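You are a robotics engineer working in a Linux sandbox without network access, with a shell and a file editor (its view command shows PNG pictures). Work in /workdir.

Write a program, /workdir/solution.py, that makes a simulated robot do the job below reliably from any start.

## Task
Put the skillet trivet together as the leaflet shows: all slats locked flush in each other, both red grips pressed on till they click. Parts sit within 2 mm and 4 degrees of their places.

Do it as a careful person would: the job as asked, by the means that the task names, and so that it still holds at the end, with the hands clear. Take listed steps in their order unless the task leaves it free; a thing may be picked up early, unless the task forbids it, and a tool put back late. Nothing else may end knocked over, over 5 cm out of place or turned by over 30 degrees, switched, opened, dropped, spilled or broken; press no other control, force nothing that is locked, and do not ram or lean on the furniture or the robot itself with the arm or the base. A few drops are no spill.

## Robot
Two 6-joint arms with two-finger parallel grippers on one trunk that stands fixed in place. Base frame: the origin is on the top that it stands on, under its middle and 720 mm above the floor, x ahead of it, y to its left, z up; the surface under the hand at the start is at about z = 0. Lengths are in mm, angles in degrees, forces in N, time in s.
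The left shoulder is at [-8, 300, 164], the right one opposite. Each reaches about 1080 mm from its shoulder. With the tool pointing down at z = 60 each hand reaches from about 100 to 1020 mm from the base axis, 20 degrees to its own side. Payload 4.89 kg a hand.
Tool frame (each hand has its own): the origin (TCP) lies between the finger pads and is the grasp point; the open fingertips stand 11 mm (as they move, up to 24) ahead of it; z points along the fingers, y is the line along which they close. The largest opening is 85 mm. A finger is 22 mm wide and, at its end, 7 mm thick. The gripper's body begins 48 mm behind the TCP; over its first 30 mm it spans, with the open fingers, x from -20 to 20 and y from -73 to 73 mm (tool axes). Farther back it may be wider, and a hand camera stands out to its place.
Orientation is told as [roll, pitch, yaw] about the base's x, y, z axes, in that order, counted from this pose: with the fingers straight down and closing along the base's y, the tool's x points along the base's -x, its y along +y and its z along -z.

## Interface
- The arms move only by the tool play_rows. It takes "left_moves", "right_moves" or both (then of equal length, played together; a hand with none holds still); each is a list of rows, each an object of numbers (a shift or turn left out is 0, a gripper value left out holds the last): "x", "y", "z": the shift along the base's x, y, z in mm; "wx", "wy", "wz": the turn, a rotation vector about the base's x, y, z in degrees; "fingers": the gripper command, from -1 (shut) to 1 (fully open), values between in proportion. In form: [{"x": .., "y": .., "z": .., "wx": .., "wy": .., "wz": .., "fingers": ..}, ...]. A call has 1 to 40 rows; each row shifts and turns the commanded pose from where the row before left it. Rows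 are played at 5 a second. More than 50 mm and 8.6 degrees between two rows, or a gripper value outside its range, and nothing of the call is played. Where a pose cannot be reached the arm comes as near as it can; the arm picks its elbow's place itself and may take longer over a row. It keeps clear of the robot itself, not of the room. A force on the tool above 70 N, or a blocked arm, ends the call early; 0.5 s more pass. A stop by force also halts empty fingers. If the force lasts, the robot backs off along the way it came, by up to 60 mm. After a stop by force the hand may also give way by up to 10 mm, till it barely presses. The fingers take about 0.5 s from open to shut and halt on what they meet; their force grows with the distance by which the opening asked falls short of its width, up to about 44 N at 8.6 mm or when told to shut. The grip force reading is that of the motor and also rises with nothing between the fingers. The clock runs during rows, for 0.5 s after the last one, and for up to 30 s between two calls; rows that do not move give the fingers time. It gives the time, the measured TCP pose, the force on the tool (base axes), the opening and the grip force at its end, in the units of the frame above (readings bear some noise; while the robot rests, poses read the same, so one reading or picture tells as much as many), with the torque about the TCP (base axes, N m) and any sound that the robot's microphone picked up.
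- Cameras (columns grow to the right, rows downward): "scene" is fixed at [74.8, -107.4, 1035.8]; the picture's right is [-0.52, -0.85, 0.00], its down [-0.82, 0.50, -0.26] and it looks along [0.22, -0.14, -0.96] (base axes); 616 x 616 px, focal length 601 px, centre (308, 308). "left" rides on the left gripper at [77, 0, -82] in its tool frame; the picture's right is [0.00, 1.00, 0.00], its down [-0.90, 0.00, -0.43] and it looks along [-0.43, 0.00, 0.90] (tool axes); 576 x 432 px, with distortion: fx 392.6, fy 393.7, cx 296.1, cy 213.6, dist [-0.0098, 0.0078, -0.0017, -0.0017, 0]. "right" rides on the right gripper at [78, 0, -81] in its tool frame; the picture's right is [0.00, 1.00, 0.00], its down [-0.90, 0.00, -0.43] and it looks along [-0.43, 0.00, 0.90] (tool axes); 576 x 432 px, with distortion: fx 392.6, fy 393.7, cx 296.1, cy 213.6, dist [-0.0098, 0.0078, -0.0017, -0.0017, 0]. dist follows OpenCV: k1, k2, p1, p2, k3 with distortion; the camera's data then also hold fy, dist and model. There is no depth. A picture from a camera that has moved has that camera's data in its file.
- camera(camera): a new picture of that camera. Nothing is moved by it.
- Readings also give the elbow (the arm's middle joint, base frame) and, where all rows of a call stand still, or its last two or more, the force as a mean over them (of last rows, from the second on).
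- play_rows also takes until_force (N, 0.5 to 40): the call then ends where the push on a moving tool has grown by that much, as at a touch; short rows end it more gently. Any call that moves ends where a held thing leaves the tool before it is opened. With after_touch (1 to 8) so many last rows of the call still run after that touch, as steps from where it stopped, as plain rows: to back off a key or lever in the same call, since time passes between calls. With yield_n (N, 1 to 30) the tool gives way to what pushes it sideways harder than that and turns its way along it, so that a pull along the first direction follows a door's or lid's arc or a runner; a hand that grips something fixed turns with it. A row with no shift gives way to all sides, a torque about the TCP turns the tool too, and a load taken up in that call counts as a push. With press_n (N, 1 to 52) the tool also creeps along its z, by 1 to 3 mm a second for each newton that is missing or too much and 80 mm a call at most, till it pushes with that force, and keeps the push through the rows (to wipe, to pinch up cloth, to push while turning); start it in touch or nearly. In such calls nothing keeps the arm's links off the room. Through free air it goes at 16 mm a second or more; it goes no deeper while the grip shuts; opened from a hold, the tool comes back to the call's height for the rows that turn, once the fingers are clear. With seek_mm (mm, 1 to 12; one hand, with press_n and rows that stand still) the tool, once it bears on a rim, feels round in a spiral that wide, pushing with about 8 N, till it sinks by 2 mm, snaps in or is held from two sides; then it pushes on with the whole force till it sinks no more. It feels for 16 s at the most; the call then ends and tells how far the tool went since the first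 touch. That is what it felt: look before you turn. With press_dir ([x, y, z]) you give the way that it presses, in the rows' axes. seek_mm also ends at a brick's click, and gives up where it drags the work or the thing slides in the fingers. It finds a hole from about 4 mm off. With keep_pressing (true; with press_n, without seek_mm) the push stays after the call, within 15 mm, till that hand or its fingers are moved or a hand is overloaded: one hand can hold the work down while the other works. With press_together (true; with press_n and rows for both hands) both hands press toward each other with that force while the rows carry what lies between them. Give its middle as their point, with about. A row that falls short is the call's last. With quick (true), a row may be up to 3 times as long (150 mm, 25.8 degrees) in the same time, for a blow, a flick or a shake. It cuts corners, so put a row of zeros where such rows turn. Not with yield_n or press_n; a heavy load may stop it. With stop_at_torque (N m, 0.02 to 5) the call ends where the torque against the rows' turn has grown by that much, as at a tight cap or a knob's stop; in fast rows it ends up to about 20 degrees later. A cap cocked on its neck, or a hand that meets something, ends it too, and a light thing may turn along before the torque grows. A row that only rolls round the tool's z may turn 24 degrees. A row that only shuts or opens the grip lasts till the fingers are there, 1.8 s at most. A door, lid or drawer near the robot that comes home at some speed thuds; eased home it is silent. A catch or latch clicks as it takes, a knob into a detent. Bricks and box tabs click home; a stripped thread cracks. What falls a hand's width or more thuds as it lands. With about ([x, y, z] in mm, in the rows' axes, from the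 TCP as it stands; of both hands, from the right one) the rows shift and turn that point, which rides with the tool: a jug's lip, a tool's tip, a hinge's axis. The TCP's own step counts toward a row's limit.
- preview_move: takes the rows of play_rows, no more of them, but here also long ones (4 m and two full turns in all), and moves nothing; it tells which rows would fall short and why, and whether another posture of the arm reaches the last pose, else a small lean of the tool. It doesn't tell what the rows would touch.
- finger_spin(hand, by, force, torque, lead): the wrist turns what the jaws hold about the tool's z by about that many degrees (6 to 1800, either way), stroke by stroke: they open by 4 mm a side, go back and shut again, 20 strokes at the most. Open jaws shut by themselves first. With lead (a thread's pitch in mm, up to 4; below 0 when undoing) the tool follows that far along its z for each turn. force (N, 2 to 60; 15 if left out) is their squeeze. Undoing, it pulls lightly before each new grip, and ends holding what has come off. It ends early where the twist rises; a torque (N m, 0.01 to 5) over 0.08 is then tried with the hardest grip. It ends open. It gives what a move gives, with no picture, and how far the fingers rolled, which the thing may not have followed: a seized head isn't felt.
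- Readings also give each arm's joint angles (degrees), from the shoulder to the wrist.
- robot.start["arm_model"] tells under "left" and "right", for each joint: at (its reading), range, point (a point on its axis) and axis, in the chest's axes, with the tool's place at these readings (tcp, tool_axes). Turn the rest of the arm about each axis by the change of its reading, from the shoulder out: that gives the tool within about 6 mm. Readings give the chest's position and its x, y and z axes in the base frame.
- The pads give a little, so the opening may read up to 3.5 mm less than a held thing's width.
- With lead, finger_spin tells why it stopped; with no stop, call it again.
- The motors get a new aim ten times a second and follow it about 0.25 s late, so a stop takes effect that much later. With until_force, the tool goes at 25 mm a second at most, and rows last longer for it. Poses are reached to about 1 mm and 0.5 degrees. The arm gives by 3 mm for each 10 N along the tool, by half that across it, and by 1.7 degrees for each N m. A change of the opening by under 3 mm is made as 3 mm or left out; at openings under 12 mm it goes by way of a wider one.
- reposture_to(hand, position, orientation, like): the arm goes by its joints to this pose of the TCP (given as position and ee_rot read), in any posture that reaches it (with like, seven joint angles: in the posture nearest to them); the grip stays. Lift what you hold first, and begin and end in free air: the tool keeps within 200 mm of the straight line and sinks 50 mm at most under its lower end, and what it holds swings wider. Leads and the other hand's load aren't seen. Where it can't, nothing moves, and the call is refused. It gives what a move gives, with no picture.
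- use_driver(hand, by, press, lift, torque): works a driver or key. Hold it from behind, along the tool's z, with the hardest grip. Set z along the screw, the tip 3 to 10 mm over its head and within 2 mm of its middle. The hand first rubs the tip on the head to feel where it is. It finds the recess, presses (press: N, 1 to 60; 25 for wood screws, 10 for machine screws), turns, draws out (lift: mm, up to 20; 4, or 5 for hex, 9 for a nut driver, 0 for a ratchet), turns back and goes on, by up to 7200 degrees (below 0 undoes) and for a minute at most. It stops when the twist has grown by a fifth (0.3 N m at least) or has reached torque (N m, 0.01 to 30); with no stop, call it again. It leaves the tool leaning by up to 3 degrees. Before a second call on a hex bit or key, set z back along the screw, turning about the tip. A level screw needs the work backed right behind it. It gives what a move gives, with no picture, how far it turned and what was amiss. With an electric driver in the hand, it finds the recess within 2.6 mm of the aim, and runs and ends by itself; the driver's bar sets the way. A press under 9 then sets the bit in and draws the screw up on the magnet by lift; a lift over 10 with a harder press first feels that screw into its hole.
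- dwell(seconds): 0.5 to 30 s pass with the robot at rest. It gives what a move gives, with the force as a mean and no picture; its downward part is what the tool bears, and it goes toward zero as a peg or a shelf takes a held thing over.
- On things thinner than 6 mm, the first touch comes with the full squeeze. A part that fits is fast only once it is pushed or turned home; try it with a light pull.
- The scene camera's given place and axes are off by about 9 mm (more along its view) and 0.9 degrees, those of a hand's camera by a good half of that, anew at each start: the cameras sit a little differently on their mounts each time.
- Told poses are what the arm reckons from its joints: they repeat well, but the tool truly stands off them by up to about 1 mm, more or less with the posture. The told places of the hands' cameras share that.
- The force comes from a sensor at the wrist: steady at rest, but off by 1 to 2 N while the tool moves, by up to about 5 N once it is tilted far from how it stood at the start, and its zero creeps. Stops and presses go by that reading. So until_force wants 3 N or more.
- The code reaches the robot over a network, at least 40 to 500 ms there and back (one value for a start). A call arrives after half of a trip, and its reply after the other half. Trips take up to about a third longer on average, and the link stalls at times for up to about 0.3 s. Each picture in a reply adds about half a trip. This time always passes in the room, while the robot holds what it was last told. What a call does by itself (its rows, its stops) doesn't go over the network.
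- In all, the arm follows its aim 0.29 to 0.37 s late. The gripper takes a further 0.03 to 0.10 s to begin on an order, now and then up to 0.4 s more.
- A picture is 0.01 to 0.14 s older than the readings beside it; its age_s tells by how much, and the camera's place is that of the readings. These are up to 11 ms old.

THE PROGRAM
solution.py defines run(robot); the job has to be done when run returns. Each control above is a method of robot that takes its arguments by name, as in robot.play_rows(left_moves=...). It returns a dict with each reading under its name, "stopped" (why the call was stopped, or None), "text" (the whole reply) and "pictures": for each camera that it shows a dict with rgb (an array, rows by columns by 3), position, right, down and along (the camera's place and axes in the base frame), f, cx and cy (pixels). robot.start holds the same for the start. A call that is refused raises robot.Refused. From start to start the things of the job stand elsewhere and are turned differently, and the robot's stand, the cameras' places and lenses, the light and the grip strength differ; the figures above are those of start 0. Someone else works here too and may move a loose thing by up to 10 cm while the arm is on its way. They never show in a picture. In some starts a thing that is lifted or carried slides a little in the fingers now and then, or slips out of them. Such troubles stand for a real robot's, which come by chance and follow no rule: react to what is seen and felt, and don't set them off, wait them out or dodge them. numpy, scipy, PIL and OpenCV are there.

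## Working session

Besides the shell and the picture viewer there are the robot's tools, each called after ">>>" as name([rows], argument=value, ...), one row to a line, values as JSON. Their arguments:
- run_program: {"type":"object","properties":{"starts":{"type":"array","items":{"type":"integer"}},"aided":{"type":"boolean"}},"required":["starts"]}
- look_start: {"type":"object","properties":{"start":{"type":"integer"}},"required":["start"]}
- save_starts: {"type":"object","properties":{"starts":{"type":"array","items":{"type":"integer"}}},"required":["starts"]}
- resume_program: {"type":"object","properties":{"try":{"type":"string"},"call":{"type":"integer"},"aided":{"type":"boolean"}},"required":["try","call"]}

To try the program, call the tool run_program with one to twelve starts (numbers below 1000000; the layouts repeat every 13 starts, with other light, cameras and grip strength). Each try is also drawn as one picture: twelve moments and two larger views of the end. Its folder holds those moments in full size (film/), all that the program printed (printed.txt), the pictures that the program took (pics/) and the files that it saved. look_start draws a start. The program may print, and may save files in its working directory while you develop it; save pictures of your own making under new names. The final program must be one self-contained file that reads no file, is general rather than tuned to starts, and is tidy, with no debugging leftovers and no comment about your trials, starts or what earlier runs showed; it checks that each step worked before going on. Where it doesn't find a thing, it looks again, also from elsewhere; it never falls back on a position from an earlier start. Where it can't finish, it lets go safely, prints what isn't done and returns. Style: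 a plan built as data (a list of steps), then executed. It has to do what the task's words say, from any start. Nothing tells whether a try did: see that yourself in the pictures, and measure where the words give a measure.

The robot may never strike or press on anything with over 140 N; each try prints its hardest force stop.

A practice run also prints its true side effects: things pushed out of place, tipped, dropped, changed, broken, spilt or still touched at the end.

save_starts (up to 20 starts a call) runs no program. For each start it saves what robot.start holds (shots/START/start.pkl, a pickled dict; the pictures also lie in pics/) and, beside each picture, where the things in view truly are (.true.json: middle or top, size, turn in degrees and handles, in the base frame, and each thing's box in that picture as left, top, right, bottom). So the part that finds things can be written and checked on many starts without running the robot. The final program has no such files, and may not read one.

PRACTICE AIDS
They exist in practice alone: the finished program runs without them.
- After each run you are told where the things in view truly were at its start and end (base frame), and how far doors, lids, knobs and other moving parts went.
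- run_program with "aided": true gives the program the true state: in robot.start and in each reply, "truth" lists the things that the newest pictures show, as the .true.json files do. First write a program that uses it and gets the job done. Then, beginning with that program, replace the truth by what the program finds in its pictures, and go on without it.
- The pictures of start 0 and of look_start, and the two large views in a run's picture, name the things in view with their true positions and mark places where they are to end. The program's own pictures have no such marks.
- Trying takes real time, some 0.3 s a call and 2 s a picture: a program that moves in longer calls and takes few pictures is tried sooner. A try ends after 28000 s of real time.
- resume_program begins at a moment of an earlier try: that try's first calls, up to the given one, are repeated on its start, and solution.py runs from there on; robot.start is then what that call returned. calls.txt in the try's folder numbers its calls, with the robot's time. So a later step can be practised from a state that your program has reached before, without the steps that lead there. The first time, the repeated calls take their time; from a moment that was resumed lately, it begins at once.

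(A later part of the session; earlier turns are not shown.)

```bash
cd /workdir && cat dev/src/10_head.py dev/src/20_poses.py dev/src/30_shapes.py dev/src/40_body.py
```

```text
"""Puts the skillet trivet together with the two arms, guided by the hand cameras.

Lengths are in mm and forces in N; poses are 4 x 4 matrices in the base frame.
"""
from dataclasses import dataclass, field, replace
from functools import lru_cache
from itertools import islice, product

import cv2
import numpy as np
from scipy import ndimage
from scipy.spatial import ConvexHull
from scipy.spatial.distance import cdist
from scipy.spatial.transform import Rotation

# ---------------------------------------------------------------- the kit and the plan

PITCH = 34.0            # from one notch to the next
NOTCH = 12.4            # width of a notch
CHAMFER = 0.6           # how far under its top a slat's eased cross edges seem to lie
PLATE_RADIUS = 130.0
PLATE_TOP = 8.0
TAB_END = 158.0         # from the plate's middle to the end of a tab
PEG_LINE = 143.0        # from the plate's middle to a pair of pegs
GRIP_ROUNDING = 4.0


@dataclass(frozen=True)
class Kind:
    name: str
    colour: str
    size: tuple


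LONG_PALE = Kind("long pale slat", "pale", (212.0, 12.0, 22.0))
SHORT_PALE = Kind("short pale slat", "pale", (148.0, 12.0, 22.0))
LONG_DARK = Kind("long dark slat", "dark", (212.0, 12.0, 22.0))
SHORT_DARK = Kind("short dark slat", "dark", (148.0, 12.0, 22.0))
GRIP = Kind("red grip", "red", (80.0, 22.0, 20.0))
PLATE = Kind("plate", "grey", (2 * TAB_END, 2 * PLATE_RADIUS, PLATE_TOP))
PART_KINDS = (LONG_PALE, SHORT_PALE, LONG_DARK, SHORT_DARK, GRIP)


@dataclass(frozen=True)
class Slot:
    """A part's place on the plate, whose x runs from tab to tab."""
    kind: Kind
    x: float
    y: float
    yaw: float


INNER = [k * PITCH for k in (-1.5, -0.5, 0.5, 1.5)]
OUTER = [k * PITCH for k in (-2.5, 2.5)]
SLOTS = ([Slot(LONG_PALE, 0, y, 0) for y in INNER] + [Slot(SHORT_PALE, 0, y, 0) for y in OUTER]
         + [Slot(LONG_DARK, x, 0, 90) for x in INNER] + [Slot(SHORT_DARK, x, 0, 90) for x in OUTER]
         + [Slot(GRIP, x, 0, 90) for x in (-PEG_LINE, PEG_LINE)])
# ---------------------------------------------------------------- poses

UP = np.array([0.0, 0.0, 1.0])
FINGERS_DOWN = np.diag([-1.0, 1.0, -1.0, 1.0])


def shift(x=0.0, y=0.0, z=0.0):
    pose = np.eye(4)
    pose[:3, 3] = x, y, z
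    return pose


def turn(axes, degrees):
    pose = np.eye(4)
    pose[:3, :3] = Rotation.from_euler(axes, degrees, degrees=True).as_matrix()
    return pose


def level_pose(x, y, z, yaw):
    return shift(x, y, z) @ turn("z", yaw)


def tool_poses(positions, angles):
    """Tool poses (n, 4, 4) for positions and [roll, pitch, yaw] as the robot tells them."""
    poses = np.tile(np.eye(4), (len(positions), 1, 1))
    poses[:, :3, :3], poses[:, :3, 3] = Rotation.from_euler("xyz", angles, degrees=True).as_matrix(), positions
    return poses @ FINGERS_DOWN


def tool_angles(poses):
    return Rotation.from_matrix((poses @ FINGERS_DOWN)[..., :3, :3]).as_euler("xyz", degrees=True)


def twist_pose(twist):
    """The pose for a shift (mm) and a rotation vector (degrees)."""
    pose = shift(*twist[:3])
    pose[:3, :3] = Rotation.from_rotvec(twist[3:], degrees=True).as_matrix()
    return pose


def pose_twist(pose):
    return np.r_[pose[:3, 3], Rotation.from_matrix(pose[:3, :3]).as_rotvec(degrees=True)]


def inverse(pose):
    return np.linalg.inv(pose)


def place(pose, points):
    return points @ pose[:3, :3].T + pose[:3, 3]


def place_each(poses, points):
    """The points (m, 3) in each of the poses (n, 4, 4)."""
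    return points @ poses[:, :3, :3].transpose(0, 2, 1) + poses[:, None, :3, 3]


def heading(pose):
    return np.degrees(np.arctan2(pose[1, 0], pose[0, 0]))


def wrapped(degrees, period=360.0):
    return (degrees + period / 2) % period - period / 2


def norm(vectors):
    return np.linalg.norm(vectors, axis=-1)


def unit(vectors):
    return vectors / (norm(vectors)[..., None] + 1e-9)


def dot(a, b):
    return (a * b).sum(-1)


def box_corners(low, high):
    return np.array(list(product(*zip(low, high))), float)


def slot_pose(slot):
    """Where a seated part's middle lies, counted from the plate's middle."""
    return level_pose(slot.x, slot.y, (PLATE_TOP + slot.kind.size[2]) / 2, slot.yaw)
# ---------------------------------------------------------------- what the things look like

UPRIGHT, ON_SIDE, UPSIDE_DOWN = 0, 90, 180      # a part's roll about its length
WARM, RIM, RED, TOOTH = range(4)                # the picture channel that falls at an edge


def half_size(kind, roll):
    length, width, height = kind.size
    return np.array([length, height, width] if roll == ON_SIDE else kind.size) / 2


@dataclass
class Edges:
    """Points on a thing's outline, each with its tangent and the way out of the thing."""
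    points: np.ndarray
    tangents: np.ndarray
    outward: np.ndarray
    channel: np.ndarray
    weight: np.ndarray      # share of one independent reading
    end: np.ndarray         # -1 or 1 on the thing's two ends, else 0
    slack: np.ndarray       # mm by which shadows may blur the edge

    @staticmethod
    def along(points, outward, channel, readings, end=0, slack=0.0):
        count = len(points)
        outward = np.broadcast_to(np.asarray(outward, float), (count, 3))
        return Edges(points, unit(np.gradient(points, axis=0)), outward, np.full(count, channel),
                     np.full(count, readings / count), np.full(count, end), np.full(count, slack))

    @staticmethod
    def line(start, stop, outward, *rest):
        count = max(3, int(norm(np.subtract(stop, start)) / 3.5))
        return Edges.along(np.linspace(start, stop, count), outward, *rest)

    @staticmethod
    def joined(pieces):
        return Edges(*(np.concatenate(column) for column in zip(*(vars(p).values() for p in pieces))))

    def only(self, keep):
        return Edges(*(column[keep] for column in vars(self).values()))

    def moved(self, pose):
        axes = pose[:3, :3].T
        return replace(self, points=place(pose, self.points), tangents=self.tangents @ axes, outward=self.outward @ axes)


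def teeth(kind):
    """From where to where each tooth of a slat runs."""
    half = kind.size[0] / 2
    notches = [x for x in sorted(INNER + OUTER) if abs(x) < half]
    return list(zip([-half] + [x + NOTCH / 2 for x in notches], [x - NOTCH / 2 for x in notches] + [half]))


def notches_up(kind, roll):
    return (kind.colour, roll) in (("pale", UPRIGHT), ("dark", UPSIDE_DOWN))


@lru_cache(None)
def slat_edges(kind, roll):
    """The edges of the faces that a slat turns upward."""
    half, side, top = half_size(kind, roll)
    lines = []
    if roll == ON_SIDE:
        comb = -1 if kind.colour == "pale" else 1
        lines.append(((3 - half, -comb * side, top), (half - 3, -comb * side, top), (0, -comb, 0), WARM, 3))
        for a, b in teeth(kind):
            lines.append(((a + 3, comb * side, top), (b - 3, comb * side, top), (0, comb, 0), WARM, 0.5))
            for x, way in ((a, -1), (b, 1)):
                if abs(x) == half:
                    lines.append(((x, 3 - side, top), (x, side - 3, top), (way, 0, 0), WARM, 1, way))
                else:
                    lines.append(((x, comb * 3, top), (x, comb * 8, top), (way, 0, 0), WARM, 0.2))
            if b < half:
                lines.append(((b + 3, 0, top), (b + NOTCH - 3, 0, top), (0, comb, 0), WARM, 0.2))
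    else:
        for a, b in teeth(kind) if notches_up(kind, roll) else [(-half, half)]:
            for way in (-1, 1):
                lines.append(((a + 3, way * side, top), (b - 3, way * side, top), (0, way, 0), WARM,
                              3 * (b - a) / (2 * half)))
            for x, way in ((a, -1), (b, 1)):
                reading = (WARM, 1, way) if abs(x) == half else (TOOTH, 0.1)
                lines.append(((x, -3, top - CHAMFER), (x, 3, top - CHAMFER), (way, 0, 0), *reading))
    return Edges.joined([Edges.line(*line) for line in lines])


def grip_edges(roll, eye):
    """The outline of the rounded grip as it is seen from eye, in the grip's own axes."""
    core = half_size(GRIP, roll) - GRIP_ROUNDING
    pieces = []
    for axis, first, second in ((0, 1, 2), (1, 0, 2), (2, 0, 1)):
        for a, b in product((-1, 1), repeat=2):
            middle = np.zeros(3)
            middle[[first, second]] = a * core[first], b * core[second]
            sight = eye - middle
            if (a * sight[first] > 0) == (b * sight[second] > 0):
                continue
            tangent = np.eye(3)[axis]
            outward = unit(np.cross(tangent, sight))
            outward *= np.sign(outward @ middle)
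            middle += GRIP_ROUNDING * outward
            reach = tangent * (core[axis] - 1)
            readings, end = (2.5, 0) if axis == 0 else (1.0 if axis == 1 else 0.2, a)
            slack = 0.0 if axis != 2 and middle[2] > 0 else 3.0
            pieces.append(Edges.line(middle - reach, middle + reach, outward, RED, readings, end, slack))
    return Edges.joined(pieces)


@lru_cache(None)
def rim_edges():
    """The upper rim of the plate: two arcs and two slightly tapered tabs."""
    top, end = PLATE_TOP / 2 - 0.4, TAB_END - 0.5
    angles = np.radians(np.arange(25, 156, 1.5))
    radial = np.c_[np.cos(angles), np.sin(angles), 0 * angles]
    pieces = []
    for way in (-1, 1):
        pieces.append(Edges.along(way * PLATE_RADIUS * radial + top * UP, way * radial, RIM, 8))
        pieces.append(Edges.line((way * end, -34, top), (way * end, 34, top), (way, 0, 0), RIM, 2.5, way))
        for side in (-1, 1):
            pieces.append(Edges.line((way * 126, side * 48.2, top), (way * 147, side * 45.2, top),
                                     (way * 0.14, side, 0), RIM, 1, way))
    return Edges.joined(pieces)


def plate_outline(margin=0.0):
    """The plate's disc and its bar of tabs as two convex polygons."""
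    angles = np.radians(np.arange(0, 360, 10))
    disc = (PLATE_RADIUS + margin) * np.c_[np.cos(angles), np.sin(angles), 0 * angles]
    return disc, box_corners((-TAB_END - margin, -49 - margin, -4), (TAB_END + margin, 49 + margin, 4))


@dataclass(eq=False)
class Thing:
    """A part or the plate; its pose has x along its length and z up."""
    kind: Kind
    pose: np.ndarray
    roll: int = UPRIGHT
    filled: list = field(default_factory=list)      # the plate's slots that hold a part

    @property
    def half(self):
        return half_size(self.kind, self.roll)

    @property
    def middle(self):
        return self.pose[:3, 3]

    def at(self, pose):
        return Thing(self.kind, pose, self.roll, self.filled)

    def seated(self, slot):
        return Thing(slot.kind, self.pose @ slot_pose(slot))

    def blocks(self):
        """The boxes that may hide something or be in the way."""
        return [self.seated(slot) for slot in self.filled] if self.kind == PLATE else [self]

    def corners(self, margin=0.0):
        return place(self.pose, box_corners(-self.half - margin, self.half + margin))

    def top(self):
        """Points spread over the thing's upper face, well inside its outline."""
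        if self.kind == PLATE:
            return place(self.pose, np.concatenate([share * plate_outline()[0] for share in (0.55, 0.9)]))
        along = np.linspace(4 - self.half[0], self.half[0] - 4, 21)
        return place(self.pose, np.c_[along, 0 * along, 0 * along + self.half[2]])

    def overlaps(self, other):
        return np.mean(self.distance(other.top()) < 3) > 0.25

    def distance(self, points):
        """Signed distance of points from the thing's box."""
        beyond = np.abs(place(inverse(self.pose), points)) - self.half
        return norm(np.maximum(beyond, 0)) + np.minimum(beyond.max(-1), 0)

    def hides(self, eye, points):
        """Which of the points lie behind the thing's box, seen from eye."""
        into = inverse(self.pose)
        start, ray = place(into, points), place(into, eye) - place(into, points)
        ray = np.where(np.abs(ray) < 1e-6, 1e-6, ray)
        a, b = (-self.half - start) / ray, (self.half - start) / ray
        return np.maximum(np.minimum(a, b).max(-1), 0) < np.minimum(np.maximum(a, b).min(-1), 1)

    def edges(self, eye):
        """The edges that a camera at eye can measure, in the base frame."""
        own_eye = place(inverse(self.pose), eye)
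        if self.kind == GRIP:
            return grip_edges(self.roll, own_eye).moved(self.pose)
        if self.kind != PLATE:
            return slat_edges(self.kind, self.roll).moved(self.pose)
        rim = rim_edges()
        wall_shows = dot(unit(own_eye - rim.points), rim.outward) > 0
        rim = replace(rim, points=rim.points - np.outer(wall_shows, PLATE_TOP * UP), slack=1.5 * wall_shows)
        slats = [slat_edges(slot.kind, UPRIGHT).moved(slot_pose(slot))
                 for slot in self.filled if slot.kind.colour == "pale"]
        return Edges.joined([rim] + slats).moved(self.pose)
# ---------------------------------------------------------------- the robot's own shape

UPPER_ARM, FOREARM, WRIST_OFFSET, WRIST_LINK, TOOL_LENGTH = 425.0, 392.0, 134.0, 100.0, 242.0
JOINT_LOW = np.array([-165.0, -90.0, 14.0, -62.0, 20.0, -170.0])
JOINT_HIGH = np.array([165.0, 108.0, 157.0, 268.0, 160.0, 170.0])
FULLY_OPEN = 85.0


def finger_reach(gap):
    """How far the fingertips stand ahead of the TCP."""
    return np.sqrt(57.5 ** 2 - (gap / 2 - 5.6) ** 2) - 33.3


def finger_boxes(gap):
    """Corners of the boxes that hold the fingers and their links, in the tool frame."""
    tip, inner = finger_reach(gap), gap / 2
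    pad = box_corners((-11, inner, tip - 40), (11, inner + 8, tip))
    joint = box_corners((-10, inner + 2, tip - 56), (10, inner + 14, tip - 42))
    back = np.r_[joint, box_corners((-8, inner + 6, tip - 14), (8, inner + 13, tip - 12))]
    links = np.r_[joint, box_corners((-10, inner + 14, tip - 58), (10, inner + 32, tip - 45)),
                  box_corners((-16, 0, -90), (16, 64, -76))]
    return [box * (1, way, 1) for box in (pad, back, links) for way in (-1, 1)]


@lru_cache(64)
def hand_spheres(gap):
    """Rows of (x, y, z, radius) in the tool frame that fill the fingers, the gripper and its camera."""
    tip, inner = finger_reach(gap), gap / 2
    finger = [(x, inner + 3.6, tip - z, 3.6) for x in (-7.5, 7.5) for z in (3.6, 14)]
    finger += [(0, inner + 7, tip - 26, 11), (0, inner + 17, tip - 47, 18), (0, 50, -76, 21), (0, 24, -70, 26)]
    body = [(0, 0, -105, 42), (0, 0, -145, 42), (80, 0, -95, 32), (50, 0, -125, 30)]
    return np.array([(x, way * y, z, r) for x, y, z, r in finger for way in (-1, 1)] + body)


def segment_distance(points, start, stop):
    """Distances of points (n, m, 3) from one segment (n, 3) for each n."""
    along = (stop - start)[:, None]
    offset = points - start[:, None]
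    return norm(offset - np.clip(dot(offset, along) / dot(along, along), 0, 1)[..., None] * along)


class Linkage:
    """The joint angles and the links of one arm for a batch of tool poses."""

    def __init__(self, shoulder, tools):
        mirror = np.array([1.0, -np.sign(shoulder[1]), 1.0])
        shoulder = shoulder * mirror
        across, ahead = tools[:, :3, 0] * mirror, tools[:, :3, 2] * mirror
        wrist = tools[:, :3, 3] * mirror - TOOL_LENGTH * ahead
        reach = wrist - shoulder
        radius = norm(reach[:, :2])
        swing = np.arctan2(reach[:, 1], reach[:, 0]) - np.arcsin(WRIST_OFFSET / np.maximum(radius, WRIST_OFFSET))
        out = np.c_[np.cos(swing), np.sin(swing), 0 * swing]
        side = np.cross(UP, out)
        link = unit(np.cross(ahead, side))
        r, z = dot(reach - WRIST_LINK * link, out), (reach - WRIST_LINK * link)[:, 2]
        cosine = np.clip((r * r + z * z - UPPER_ARM ** 2 - FOREARM ** 2) / (2 * UPPER_ARM * FOREARM), -1, 1)
        bend = np.arccos(cosine)
        lean = np.arctan2(r, z) - np.arctan2(FOREARM * np.sin(bend), UPPER_ARM + FOREARM * cosine)
        pitch = np.degrees(lean + bend - np.arctan2(dot(link, out), link[:, 2])) + 90
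        spin = np.arctan2(dot(across, np.cross(link, ahead)), -dot(across, link))
        self.angles = np.c_[wrapped(np.degrees(swing)), np.degrees(lean), np.degrees(bend), wrapped(pitch - 103) + 103,
                            np.degrees(np.arccos(np.clip(dot(ahead, side), -1, 1))), np.degrees(spin)]
        self.slack = np.minimum(np.minimum(self.angles - JOINT_LOW, JOINT_HIGH - self.angles).min(1),
                                radius - WRIST_OFFSET - 25)

        axis = np.broadcast_to(shoulder, wrist.shape)
        upper = out * np.sin(lean)[:, None] + UP * np.cos(lean)[:, None]
        root, elbow = axis + 138 * side, axis + 7 * side + UPPER_ARM * upper
        middle = wrist - WRIST_LINK * link
        first = middle - 127 * side
        capsules = {"foot": (axis - 164 * UP, axis - 120 * UP, 76), "column": (axis - 100 * UP, axis + 20 * UP, 60),
                    "shoulder": (root - 100 * side, root + 20 * side, 60), "upper": (root, root + 400 * upper, 52),
                    "elbow": (elbow - 10 * side, elbow + 140 * side, 60), "forearm": (elbow, first, 42),
                    "wrist 1": (first - 20 * side, first + 120 * side, 42),
                    "wrist 2": (middle - 10 * link, middle + 110 * link, 42),
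                    "wrist 3": (wrist - 20 * ahead, wrist + 60 * ahead, 42)}
        self.capsules = {name: (a * mirror, b * mirror, r) for name, (a, b, r) in capsules.items()}

    def spheres(self, names=None):
        """Centres (n, m, 3) and radii (m) that fill the named links."""
        centres, radii = [], []
        for name in names or self.capsules:
            start, stop, radius = self.capsules[name]
            count = 2 + int(norm(stop[0] - start[0]) / 60)
            centres.append(np.linspace(start, stop, count, axis=1))
            radii += [radius] * count
        return np.concatenate(centres, 1), np.array(radii, float)

    def clearance(self, centres, radii, names=None):
        """The least gap between spheres (n, m, 3) and the named links."""
        return np.min([(segment_distance(centres, start, stop) - radii - radius).min(1)
                       for start, stop, radius in map(self.capsules.get, names or self.capsules)], axis=0)
```

```bash
cd /workdir && cat dev/src/72_room.py dev/src/74_arm.py dev/src/76_planner.py
```

```text
# ---------------------------------------------------------------- the free space

CELL = 10.0
ROOM_LOW = np.array([-400.0, -1100.0, 0.0])
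ROOM_CELLS = (140, 220, 44)
TALLEST = 270.0         # taken for what may stand where no picture shows the table
CLUTTER = 30.0          # no part is higher, loose or seated
BASE_SWEEP = 300.0      # nothing tall stands this near to an arm's base
MAST = ((np.array([0.0, 0.0, 0.0]), np.array([0.0, 0.0, 40.0]), 62.0),
        (np.array([0.0, 0.0, 60.0]), np.array([-153.0, 0.0, 740.0]), 35.0),
        (np.array([-153.0, 0.0, 740.0]), np.array([-178.0, 0.0, 920.0]), 60.0))
BEHIND_MAST = np.array([[-300.0, -150.0], [-300.0, 150.0]])


class Room:
    """The space that is known to be free: between the walls, and above what stands on the table."""

    def __init__(self, arms):
        self.voxels = ROOM_LOW + CELL * np.moveaxis(np.indices(ROOM_CELLS), 0, -1)
        self.ground = self.voxels[:, :, 0]
        self.height = np.full(ROOM_CELLS[:2], TALLEST)
        self.outline = BEHIND_MAST
        around = np.radians(np.arange(0, 360, 30))
        for arm in arms:
            self.height[norm(self.ground[..., :2] - arm.shoulder[:2]) < BASE_SWEEP] = CLUTTER
            centres, radii = arm.spheres()
            self.widen(centres[:, None, :2] + (radii[:, None, None] + 12) * np.c_[np.cos(around), np.sin(around)])
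        self.measure()

    def widen(self, points):
        """Takes these points to lie within the walls, and with them all that lies between."""
        hull = ConvexHull(np.r_[self.outline, points.reshape(-1, 2)])
        self.outline, self.walls = hull.points[hull.vertices], hull.equations

    def inside(self, points):
        """How far the points lie within the known walls."""
        return -(points[..., :2] @ self.walls[:, :2].T + self.walls[:, 2]).max(-1)

    @staticmethod
    def in_sight(view, mask, points):
        sight = unit(points - view.eye)
        return (sight[..., 2] < -0.6) & (sample(mask, view.project(points)) > 0.99)

    def see_table(self, view):
        table = cv2.erode(view.table, np.ones((21, 21), np.uint8))
        self.widen(self.ground[self.in_sight(view, table, self.ground)][:, :2])

    def carve(self, view, things):
        """Frees the space through which the view shows the table or one of the things."""
        known = np.zeros_like(view.table)
        for thing in things:
            for body in [place(thing.pose, outline) for outline in plate_outline(10)] if thing.kind == PLATE else [
                    thing.corners(10)]:
                view.paint(known, body, 1)
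        free = cv2.morphologyEx(np.maximum(view.table, known), cv2.MORPH_CLOSE, np.ones((5, 5), np.uint8))
        free = cv2.morphologyEx(free * view.clear, cv2.MORPH_OPEN, np.ones((25, 25), np.uint8))
        levels = self.voxels[..., 2]
        doubtful = (levels < self.height[..., None]) & (norm(self.ground - view.eye) < 800)[..., None]
        doubtful[doubtful] = self.in_sight(view, free, self.voxels[doubtful])
        self.height = np.minimum(self.height, np.where(doubtful, levels, TALLEST).min(-1))
        self.distances = None

    def measure(self):
        height = np.where(self.height > CLUTTER, self.height, -1)
        self.distances = CELL * (ndimage.distance_transform_edt(self.voxels[..., 2] > height[..., None]) - 0.5)

    def headroom(self, centres, radii):
        """The least gap between spheres (n, m, 3) and what stands on the table."""
        if self.distances is None:
            self.measure()
        cells = np.moveaxis((centres - ROOM_LOW) / CELL, -1, 0)
        return (ndimage.map_coordinates(self.distances, cells, order=1, mode="nearest") - radii).min(1)

    def elbow_room(self, centres, radii):
        """The least gap between spheres (n, m, 3) and the walls or the robot's mast."""
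        gaps = [segment_distance(centres, start[None], stop[None]) - radius for start, stop, radius in MAST]
        return (np.min(gaps + [self.inside(centres)], axis=0) - radii).min(1)

    def bare(self, points):
        """Whether the table was seen at all of these points."""
        cells = np.rint((points[:, :2] - ROOM_LOW[:2]) / CELL).astype(int)
        return not self.height[tuple(np.clip(cells, 0, np.subtract(ROOM_CELLS[:2], 1)).T)].any()
# ---------------------------------------------------------------- one arm

ROWS_PER_CALL = 40
ROW_TURN = 8.0          # degrees
FAST, CARRYING, SLOW = 45.0, 30.0, 3.0      # mm for each row
STILL = {"x": 0.0}


class Trouble(Exception):
    """Something went otherwise than planned."""


def solid_spheres(thing):
    """Rows of (x, y, z, radius) that fill a part."""
    along = np.linspace(9 - thing.half[0], thing.half[0] - 9, 2 + int(thing.half[0] / 9))
    return np.c_[place(thing.pose, np.c_[along, 0 * along, 0 * along]), 0 * along + thing.half[1:].max()]


class Arm:
    """One arm with its gripper and camera; readings is shared with the other arm."""

    def __init__(self, robot, hand, readings):
        self.robot, self.hand, self.readings = robot, hand, readings
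        self.shoulder = np.add(readings["chest position"], readings["arm_model"][hand]["point"][0])
        self.mount = inverse(self.tool) @ camera_pose(readings["pictures"][hand])
        self.load = None        # the part in the fingers, in the tool frame
        self.snapped = False

    @property
    def tool(self):
        return tool_poses([self.readings[self.hand + "_position"]], [self.readings[self.hand + "_ee_rot"]])[0]

    @property
    def gap(self):
        return round(float(np.clip(self.readings[self.hand + "_finger_gap"], 0, FULLY_OPEN)))

    def links(self, tools):
        return Linkage(self.shoulder, np.reshape(tools, (-1, 4, 4)))

    def spheres(self, tools=None):
        """Centres and radii that fill the whole arm at these tool poses, or as it stands."""
        tools = self.tool[None] if tools is None else tools
        centres, radii = self.links(tools).spheres()
        hand = hand_spheres(self.gap) if self.load is None else np.r_[hand_spheres(self.gap), solid_spheres(self.load)]
        centres = np.concatenate([centres, place_each(tools, hand[:, :3])], 1)
        return centres.reshape(-1, 3), np.tile(np.r_[radii, hand[:, 3]], len(tools))

    def blend(self, start, goal, step=FAST):
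        """Tool poses from start to goal, swung round the arm's base and turned the way that the wrist can turn."""
        ends = np.array([start, goal])
        offsets = ends[:, :3, 3] - self.shoulder
        first, last = np.c_[np.degrees(np.arctan2(offsets[:, 1], offsets[:, 0])), norm(offsets[:, :2]), offsets[:, 2],
                            tool_angles(ends)]
        swing, *_, spin = -np.sign(self.shoulder[1]) * np.diff(self.links(ends).angles, axis=0)[0]
        change = last - first
        change[[0, 5]] = (swing, swing - spin) + wrapped(change[[0, 5]] - (swing, swing - spin))
        length = norm(np.array([np.radians(change[0]) * max(first[1], last[1]), change[1], change[2]]))
        count = int(np.ceil(max(length / step, np.abs(change[3:]).sum() / ROW_TURN, 1)))
        stances = np.linspace(first, first + change, count + 1)
        bearing, radius, height = np.radians(stances[:, 0]), stances[:, 1], stances[:, 2]
        return tool_poses(self.shoulder + np.c_[radius * np.cos(bearing), radius * np.sin(bearing), height],
                          stances[:, 3:])

    def rows_to(self, goal, step):
        poses = self.blend(self.tool, goal, step)
        turns = Rotation.from_matrix(poses[1:, :3, :3] @ poses[:-1, :3, :3].transpose(0, 2, 1)).as_rotvec(degrees=True)
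        return [dict(zip(("x", "y", "z", "wx", "wy", "wz"), map(float, row)))
                for row in np.c_[np.diff(poses[:, :3, 3], axis=0), turns]]

    def play(self, rows, **options):
        """Plays the rows, and tells whether they ended at the touch that was asked for."""
        for first in range(0, len(rows), ROWS_PER_CALL):
            reply = self.robot.play_rows(**{self.hand + "_moves": rows[first:first + ROWS_PER_CALL]}, **options)
            self.readings.update({name: value for name, value in reply.items() if name != "pictures"})
            self.snapped |= any(line.startswith("heard") and ("snap" in line or "click" in line)
                                for line in reply["text"].splitlines())
            if self.load is not None and self.gap < 2 * self.load.half[1] - 4:
                raise Trouble(f"the {self.load.kind.name} slipped out of the {self.hand} hand")
            if reply["stopped"] and "as was asked" not in reply["stopped"]:
                raise Trouble(reply["stopped"])
            if reply["stopped"]:
                return True
        return False

    def move(self, goal, step=None):
        self.play(self.rows_to(goal, step or (FAST if self.load is None else CARRYING)) + [STILL])

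    def reaches(self, goal):
        """Whether the robot itself would go to goal the way that move does."""
        rows = self.rows_to(goal, FAST)[:ROWS_PER_CALL]
        return "fall short" not in self.robot.preview_move(**{self.hand + "_moves": rows})["text"]

    def settle(self, goal, within=0.4):
        """Corrects the tool till no point of a slat in it would be farther than that from its aim."""
        for _ in range(4):
            error = pose_twist(inverse(goal) @ self.tool)
            if norm(error[:3]) + 0.7 * norm(error[3:]) < within:
                break
            self.move(goal, CARRYING)

    def lower(self, height, force, step=SLOW):
        """Goes straight down to that TCP height, and tells whether a touch ended it."""
        depth = self.tool[2, 3] - height
        count = int(np.ceil(max(abs(depth) / step, 1)))
        return self.play([{"z": -float(depth) / count}] * count, until_force=force)

    def rise(self, height):
        """Goes straight up to that TCP height."""
        for _ in range(2):
            if height - self.tool[2, 3] > 2:
                self.move(shift(z=height - self.tool[2, 3]) @ self.tool, CARRYING)

    def grip(self, gap):
        if abs(gap - self.gap) > 1.5:
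            self.play([{"fingers": 2 * gap / FULLY_OPEN - 1}, STILL, STILL])

    def held(self, tool):
        """The part in the fingers, if any, with the tool at that pose."""
        return [] if self.load is None else [self.load.at(tool @ self.load.pose)]

    def picture(self):
        return self.robot.camera(camera=self.hand)["pictures"][self.hand]
# ---------------------------------------------------------------- ways through the free space

TIPS = 10               # so many of the hand's spheres may dip in between the parts
SAFE_HEIGHT = 340.0     # of the TCP, above all that stands on the table
BASE_LINKS = ("foot", "column")
TRUNK_LINKS = ("column", "shoulder", "upper")
WRIST_LINKS = ("wrist 1", "wrist 2", "wrist 3")
MOVING_LINKS = ("elbow", "forearm") + WRIST_LINKS


def effort(arm, starts, goals):
    """About how many rows it takes from each start to each goal."""
    starts, goals = np.reshape(starts, (-1, 4, 4)), np.reshape(goals, (-1, 4, 4))
    turns = np.abs(arm.links(starts).angles[:, None] - arm.links(goals).angles)[..., [0, 4, 5]].max(-1)
    return np.hypot(norm(starts[:, None, :3, 3] - goals[:, :3, 3]) / FAST, turns / ROW_TURN)


class Planner:
    """Moves either arm clear of the room, of itself and of the other arm."""

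    def __init__(self, arms, room):
        self.arms, self.room = arms, room
        self.random = np.random.default_rng(0)

    def other(self, arm):
        return self.arms[1 - self.arms.index(arm)]

    def clearance(self, arm, tools, gap, load=None, dipping=False):
        """By how many mm each tool pose keeps its margins; the other arm counts with its base alone."""
        links = arm.links(tools)
        own = hand_spheres(gap)
        spheres = own if load is None else np.r_[own, solid_spheres(load)]
        hand, radii = place_each(tools, spheres[:, :3]), spheres[:, 3]
        gripper, rest = slice(len(own) - 2), slice(len(own) - 2, None)
        above = hand[..., 2] - radii - CLUTTER
        wrists, moving = links.spheres(WRIST_LINKS), links.spheres(MOVING_LINKS)
        other = self.other(arm).links(self.other(arm).tool)
        return np.min([
            links.slack,
            (above[:, TIPS:len(own)] if dipping else above).min(1) - 2,
            links.clearance(hand[:, gripper], radii[gripper], TRUNK_LINKS) - 27,
            links.clearance(hand[:, rest], radii[rest], TRUNK_LINKS + ("forearm",)) - 8,
            links.clearance(hand, radii, ["foot"]) - 12,
            links.clearance(*wrists, TRUNK_LINKS) - 15,
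            other.clearance(hand, radii, BASE_LINKS) - 40, other.clearance(*moving, BASE_LINKS) - 40,
            self.room.headroom(hand, radii) - 4, self.room.headroom(*wrists) - 15,
            self.room.elbow_room(hand, radii) - 10, self.room.elbow_room(*moving) - 10], axis=0)

    @staticmethod
    def apart(arm, tools, centres, radii):
        """By how many mm the arm at each tool pose keeps its margin to the given spheres of the other arm."""
        hand = hand_spheres(arm.gap)[TIPS - 2:]
        hand = hand if arm.load is None else np.r_[hand, solid_spheres(arm.load)]
        gaps = cdist(place_each(tools, hand[:, :3]).reshape(-1, 3), centres) - radii
        gaps = (gaps.min(1).reshape(len(tools), -1) - hand[:, 3]).min(1)
        return np.minimum(gaps, arm.links(tools).clearance(centres[None], radii)) - 45

    def stopovers(self, arm, start, goal, count=70):
        """Poses by way of which the arm might get round what lies between start and goal."""
        ends = np.array([start, goal])
        picks = ends[self.random.integers(2, size=count)]
        low = ends[:, 2, 3].min()
        positions = picks[:, :3, 3] + self.random.normal(size=(count, 3)) * self.random.uniform(20, 220, (count, 1))
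        positions[:, 2] = self.random.choice([low + 10, low + 10, low + 80, SAFE_HEIGHT], count)
        angles = tool_angles(picks)
        angles[:, 2] += self.random.normal(0, 45, count)
        if arm.load is None:
            angles[:, :2] *= self.random.uniform(size=(count, 1))
        lifted = [shift(z=height - end[2, 3]) @ end for end in ends
                  for height in (ends[:, 2, 3].max(), low + 90, SAFE_HEIGHT) if height > end[2, 3]]
        return np.r_[np.reshape(lifted, (-1, 4, 4)), tool_poses(positions, angles)]

    def route(self, arm, goal, round_other):
        """Stops from where the arm stands to goal with a free way between each two, or None."""
        start, rival = arm.tool, self.other(arm).spheres()

        def margins(tools):
            margin = self.clearance(arm, tools, arm.gap, arm.load)
            return np.minimum(margin, self.apart(arm, tools, *rival)) if round_other else margin

        def free(a, b):
            poses = arm.blend(a, b, 25.0)
            near_end = cdist(poses[:, :3, 3], ends[:, :3, 3]) < 120
            return (margins(poses) > (near_end * shortfall).min(1) - 2).all()

        ends = np.array([start, goal])
        shortfall = np.clip(margins(ends), (-np.inf, -8), 0)
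        if free(start, goal):
            return [start, goal]
        stops = self.stopovers(arm, start, goal)
        stops = stops[margins(stops) > 0]
        if not len(stops):
            return None
        climb = (stops[:, 2, 3] - min(start[2, 3], goal[2, 3])) / (60 if arm.load is None else 15)
        cost = ((effort(arm, start, stops)[0] + climb)[:, None] + (effort(arm, stops, goal)[:, 0] + climb)
                + effort(arm, stops, stops) + 4 * (1 - np.eye(len(stops))))
        leaves = lru_cache(None)(lambda k: free(start, stops[k]))
        arrives = lru_cache(None)(lambda k: free(stops[k], goal))
        pairs = (pair for pair in zip(*np.unravel_index(cost.argsort(None), cost.shape))
                 if leaves(pair[0]) and arrives(pair[1]))
        for a, b in islice(pairs, 150):
            if a == b or free(stops[a], stops[b]):
                return [start, stops[a], goal] if a == b else [start, stops[a], stops[b], goal]
        return None

    @staticmethod
    def follow(arm, stops):
        """Goes along the stops for as long as the robot agrees, and tells whether it got to the last."""
        for stop in stops[1:]:
            if not arm.reaches(stop):
                return False
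            arm.move(stop)
        return True

    def make_way(self, arm, centres, radii):
        """Parks the arm high up, clear of the given spheres; tells whether it could."""
        bearing, radius, twist = np.array(list(product(range(-130, 131, 10), range(300, 701, 80), (-60, 0, 60)))).T
        offset = arm.tool[:2, 3] - arm.shoulder[:2]
        yaw = tool_angles(arm.tool)[2] + bearing - np.degrees(np.arctan2(offset[1], offset[0])) + twist
        rests = tool_poses(np.c_[arm.shoulder[0] + radius * np.cos(np.radians(bearing)),
                                 arm.shoulder[1] + radius * np.sin(np.radians(bearing)), 0 * yaw + SAFE_HEIGHT + 40],
                           np.c_[0 * yaw, 0 * yaw, yaw])
        rests = rests[self.clearance(arm, rests, arm.gap, arm.load) > 0]
        gaps = self.apart(arm, rests, centres, radii)
        cost = effort(arm, arm.tool, rests)[0] - np.minimum(gaps, 150) / 15
        for rest in rests[gaps > 0][cost[gaps > 0].argsort()][:4]:
            stops = self.route(arm, rest, round_other=True)
            if stops and self.follow(arm, stops):
                return True
        return False

    def travel(self, arm, goal, then=()):
        """Takes the arm to goal if there is a way; the other arm makes room for that and for the poses that come then."""
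        other = self.other(arm)
        stops = self.route(arm, goal, round_other=False)
        if stops is None:
            return False
        swept = np.concatenate([arm.blend(a, b) for a, b in zip(stops, stops[1:])]
                               + [np.reshape(then, (-1, 4, 4))])
        if self.apart(arm, swept[1:], *other.spheres()).min() < 0 and not self.make_way(other, *arm.spheres(swept)):
            target = np.reshape([goal, *then], (-1, 4, 4))
            if self.apart(arm, target, *other.spheres()).min() < 0:
                self.make_way(other, *arm.spheres(target))
            stops = self.route(arm, goal, round_other=True)
            if stops is None or self.apart(arm, target, *other.spheres()).min() < 0:
                return False
        return self.follow(arm, stops)
```

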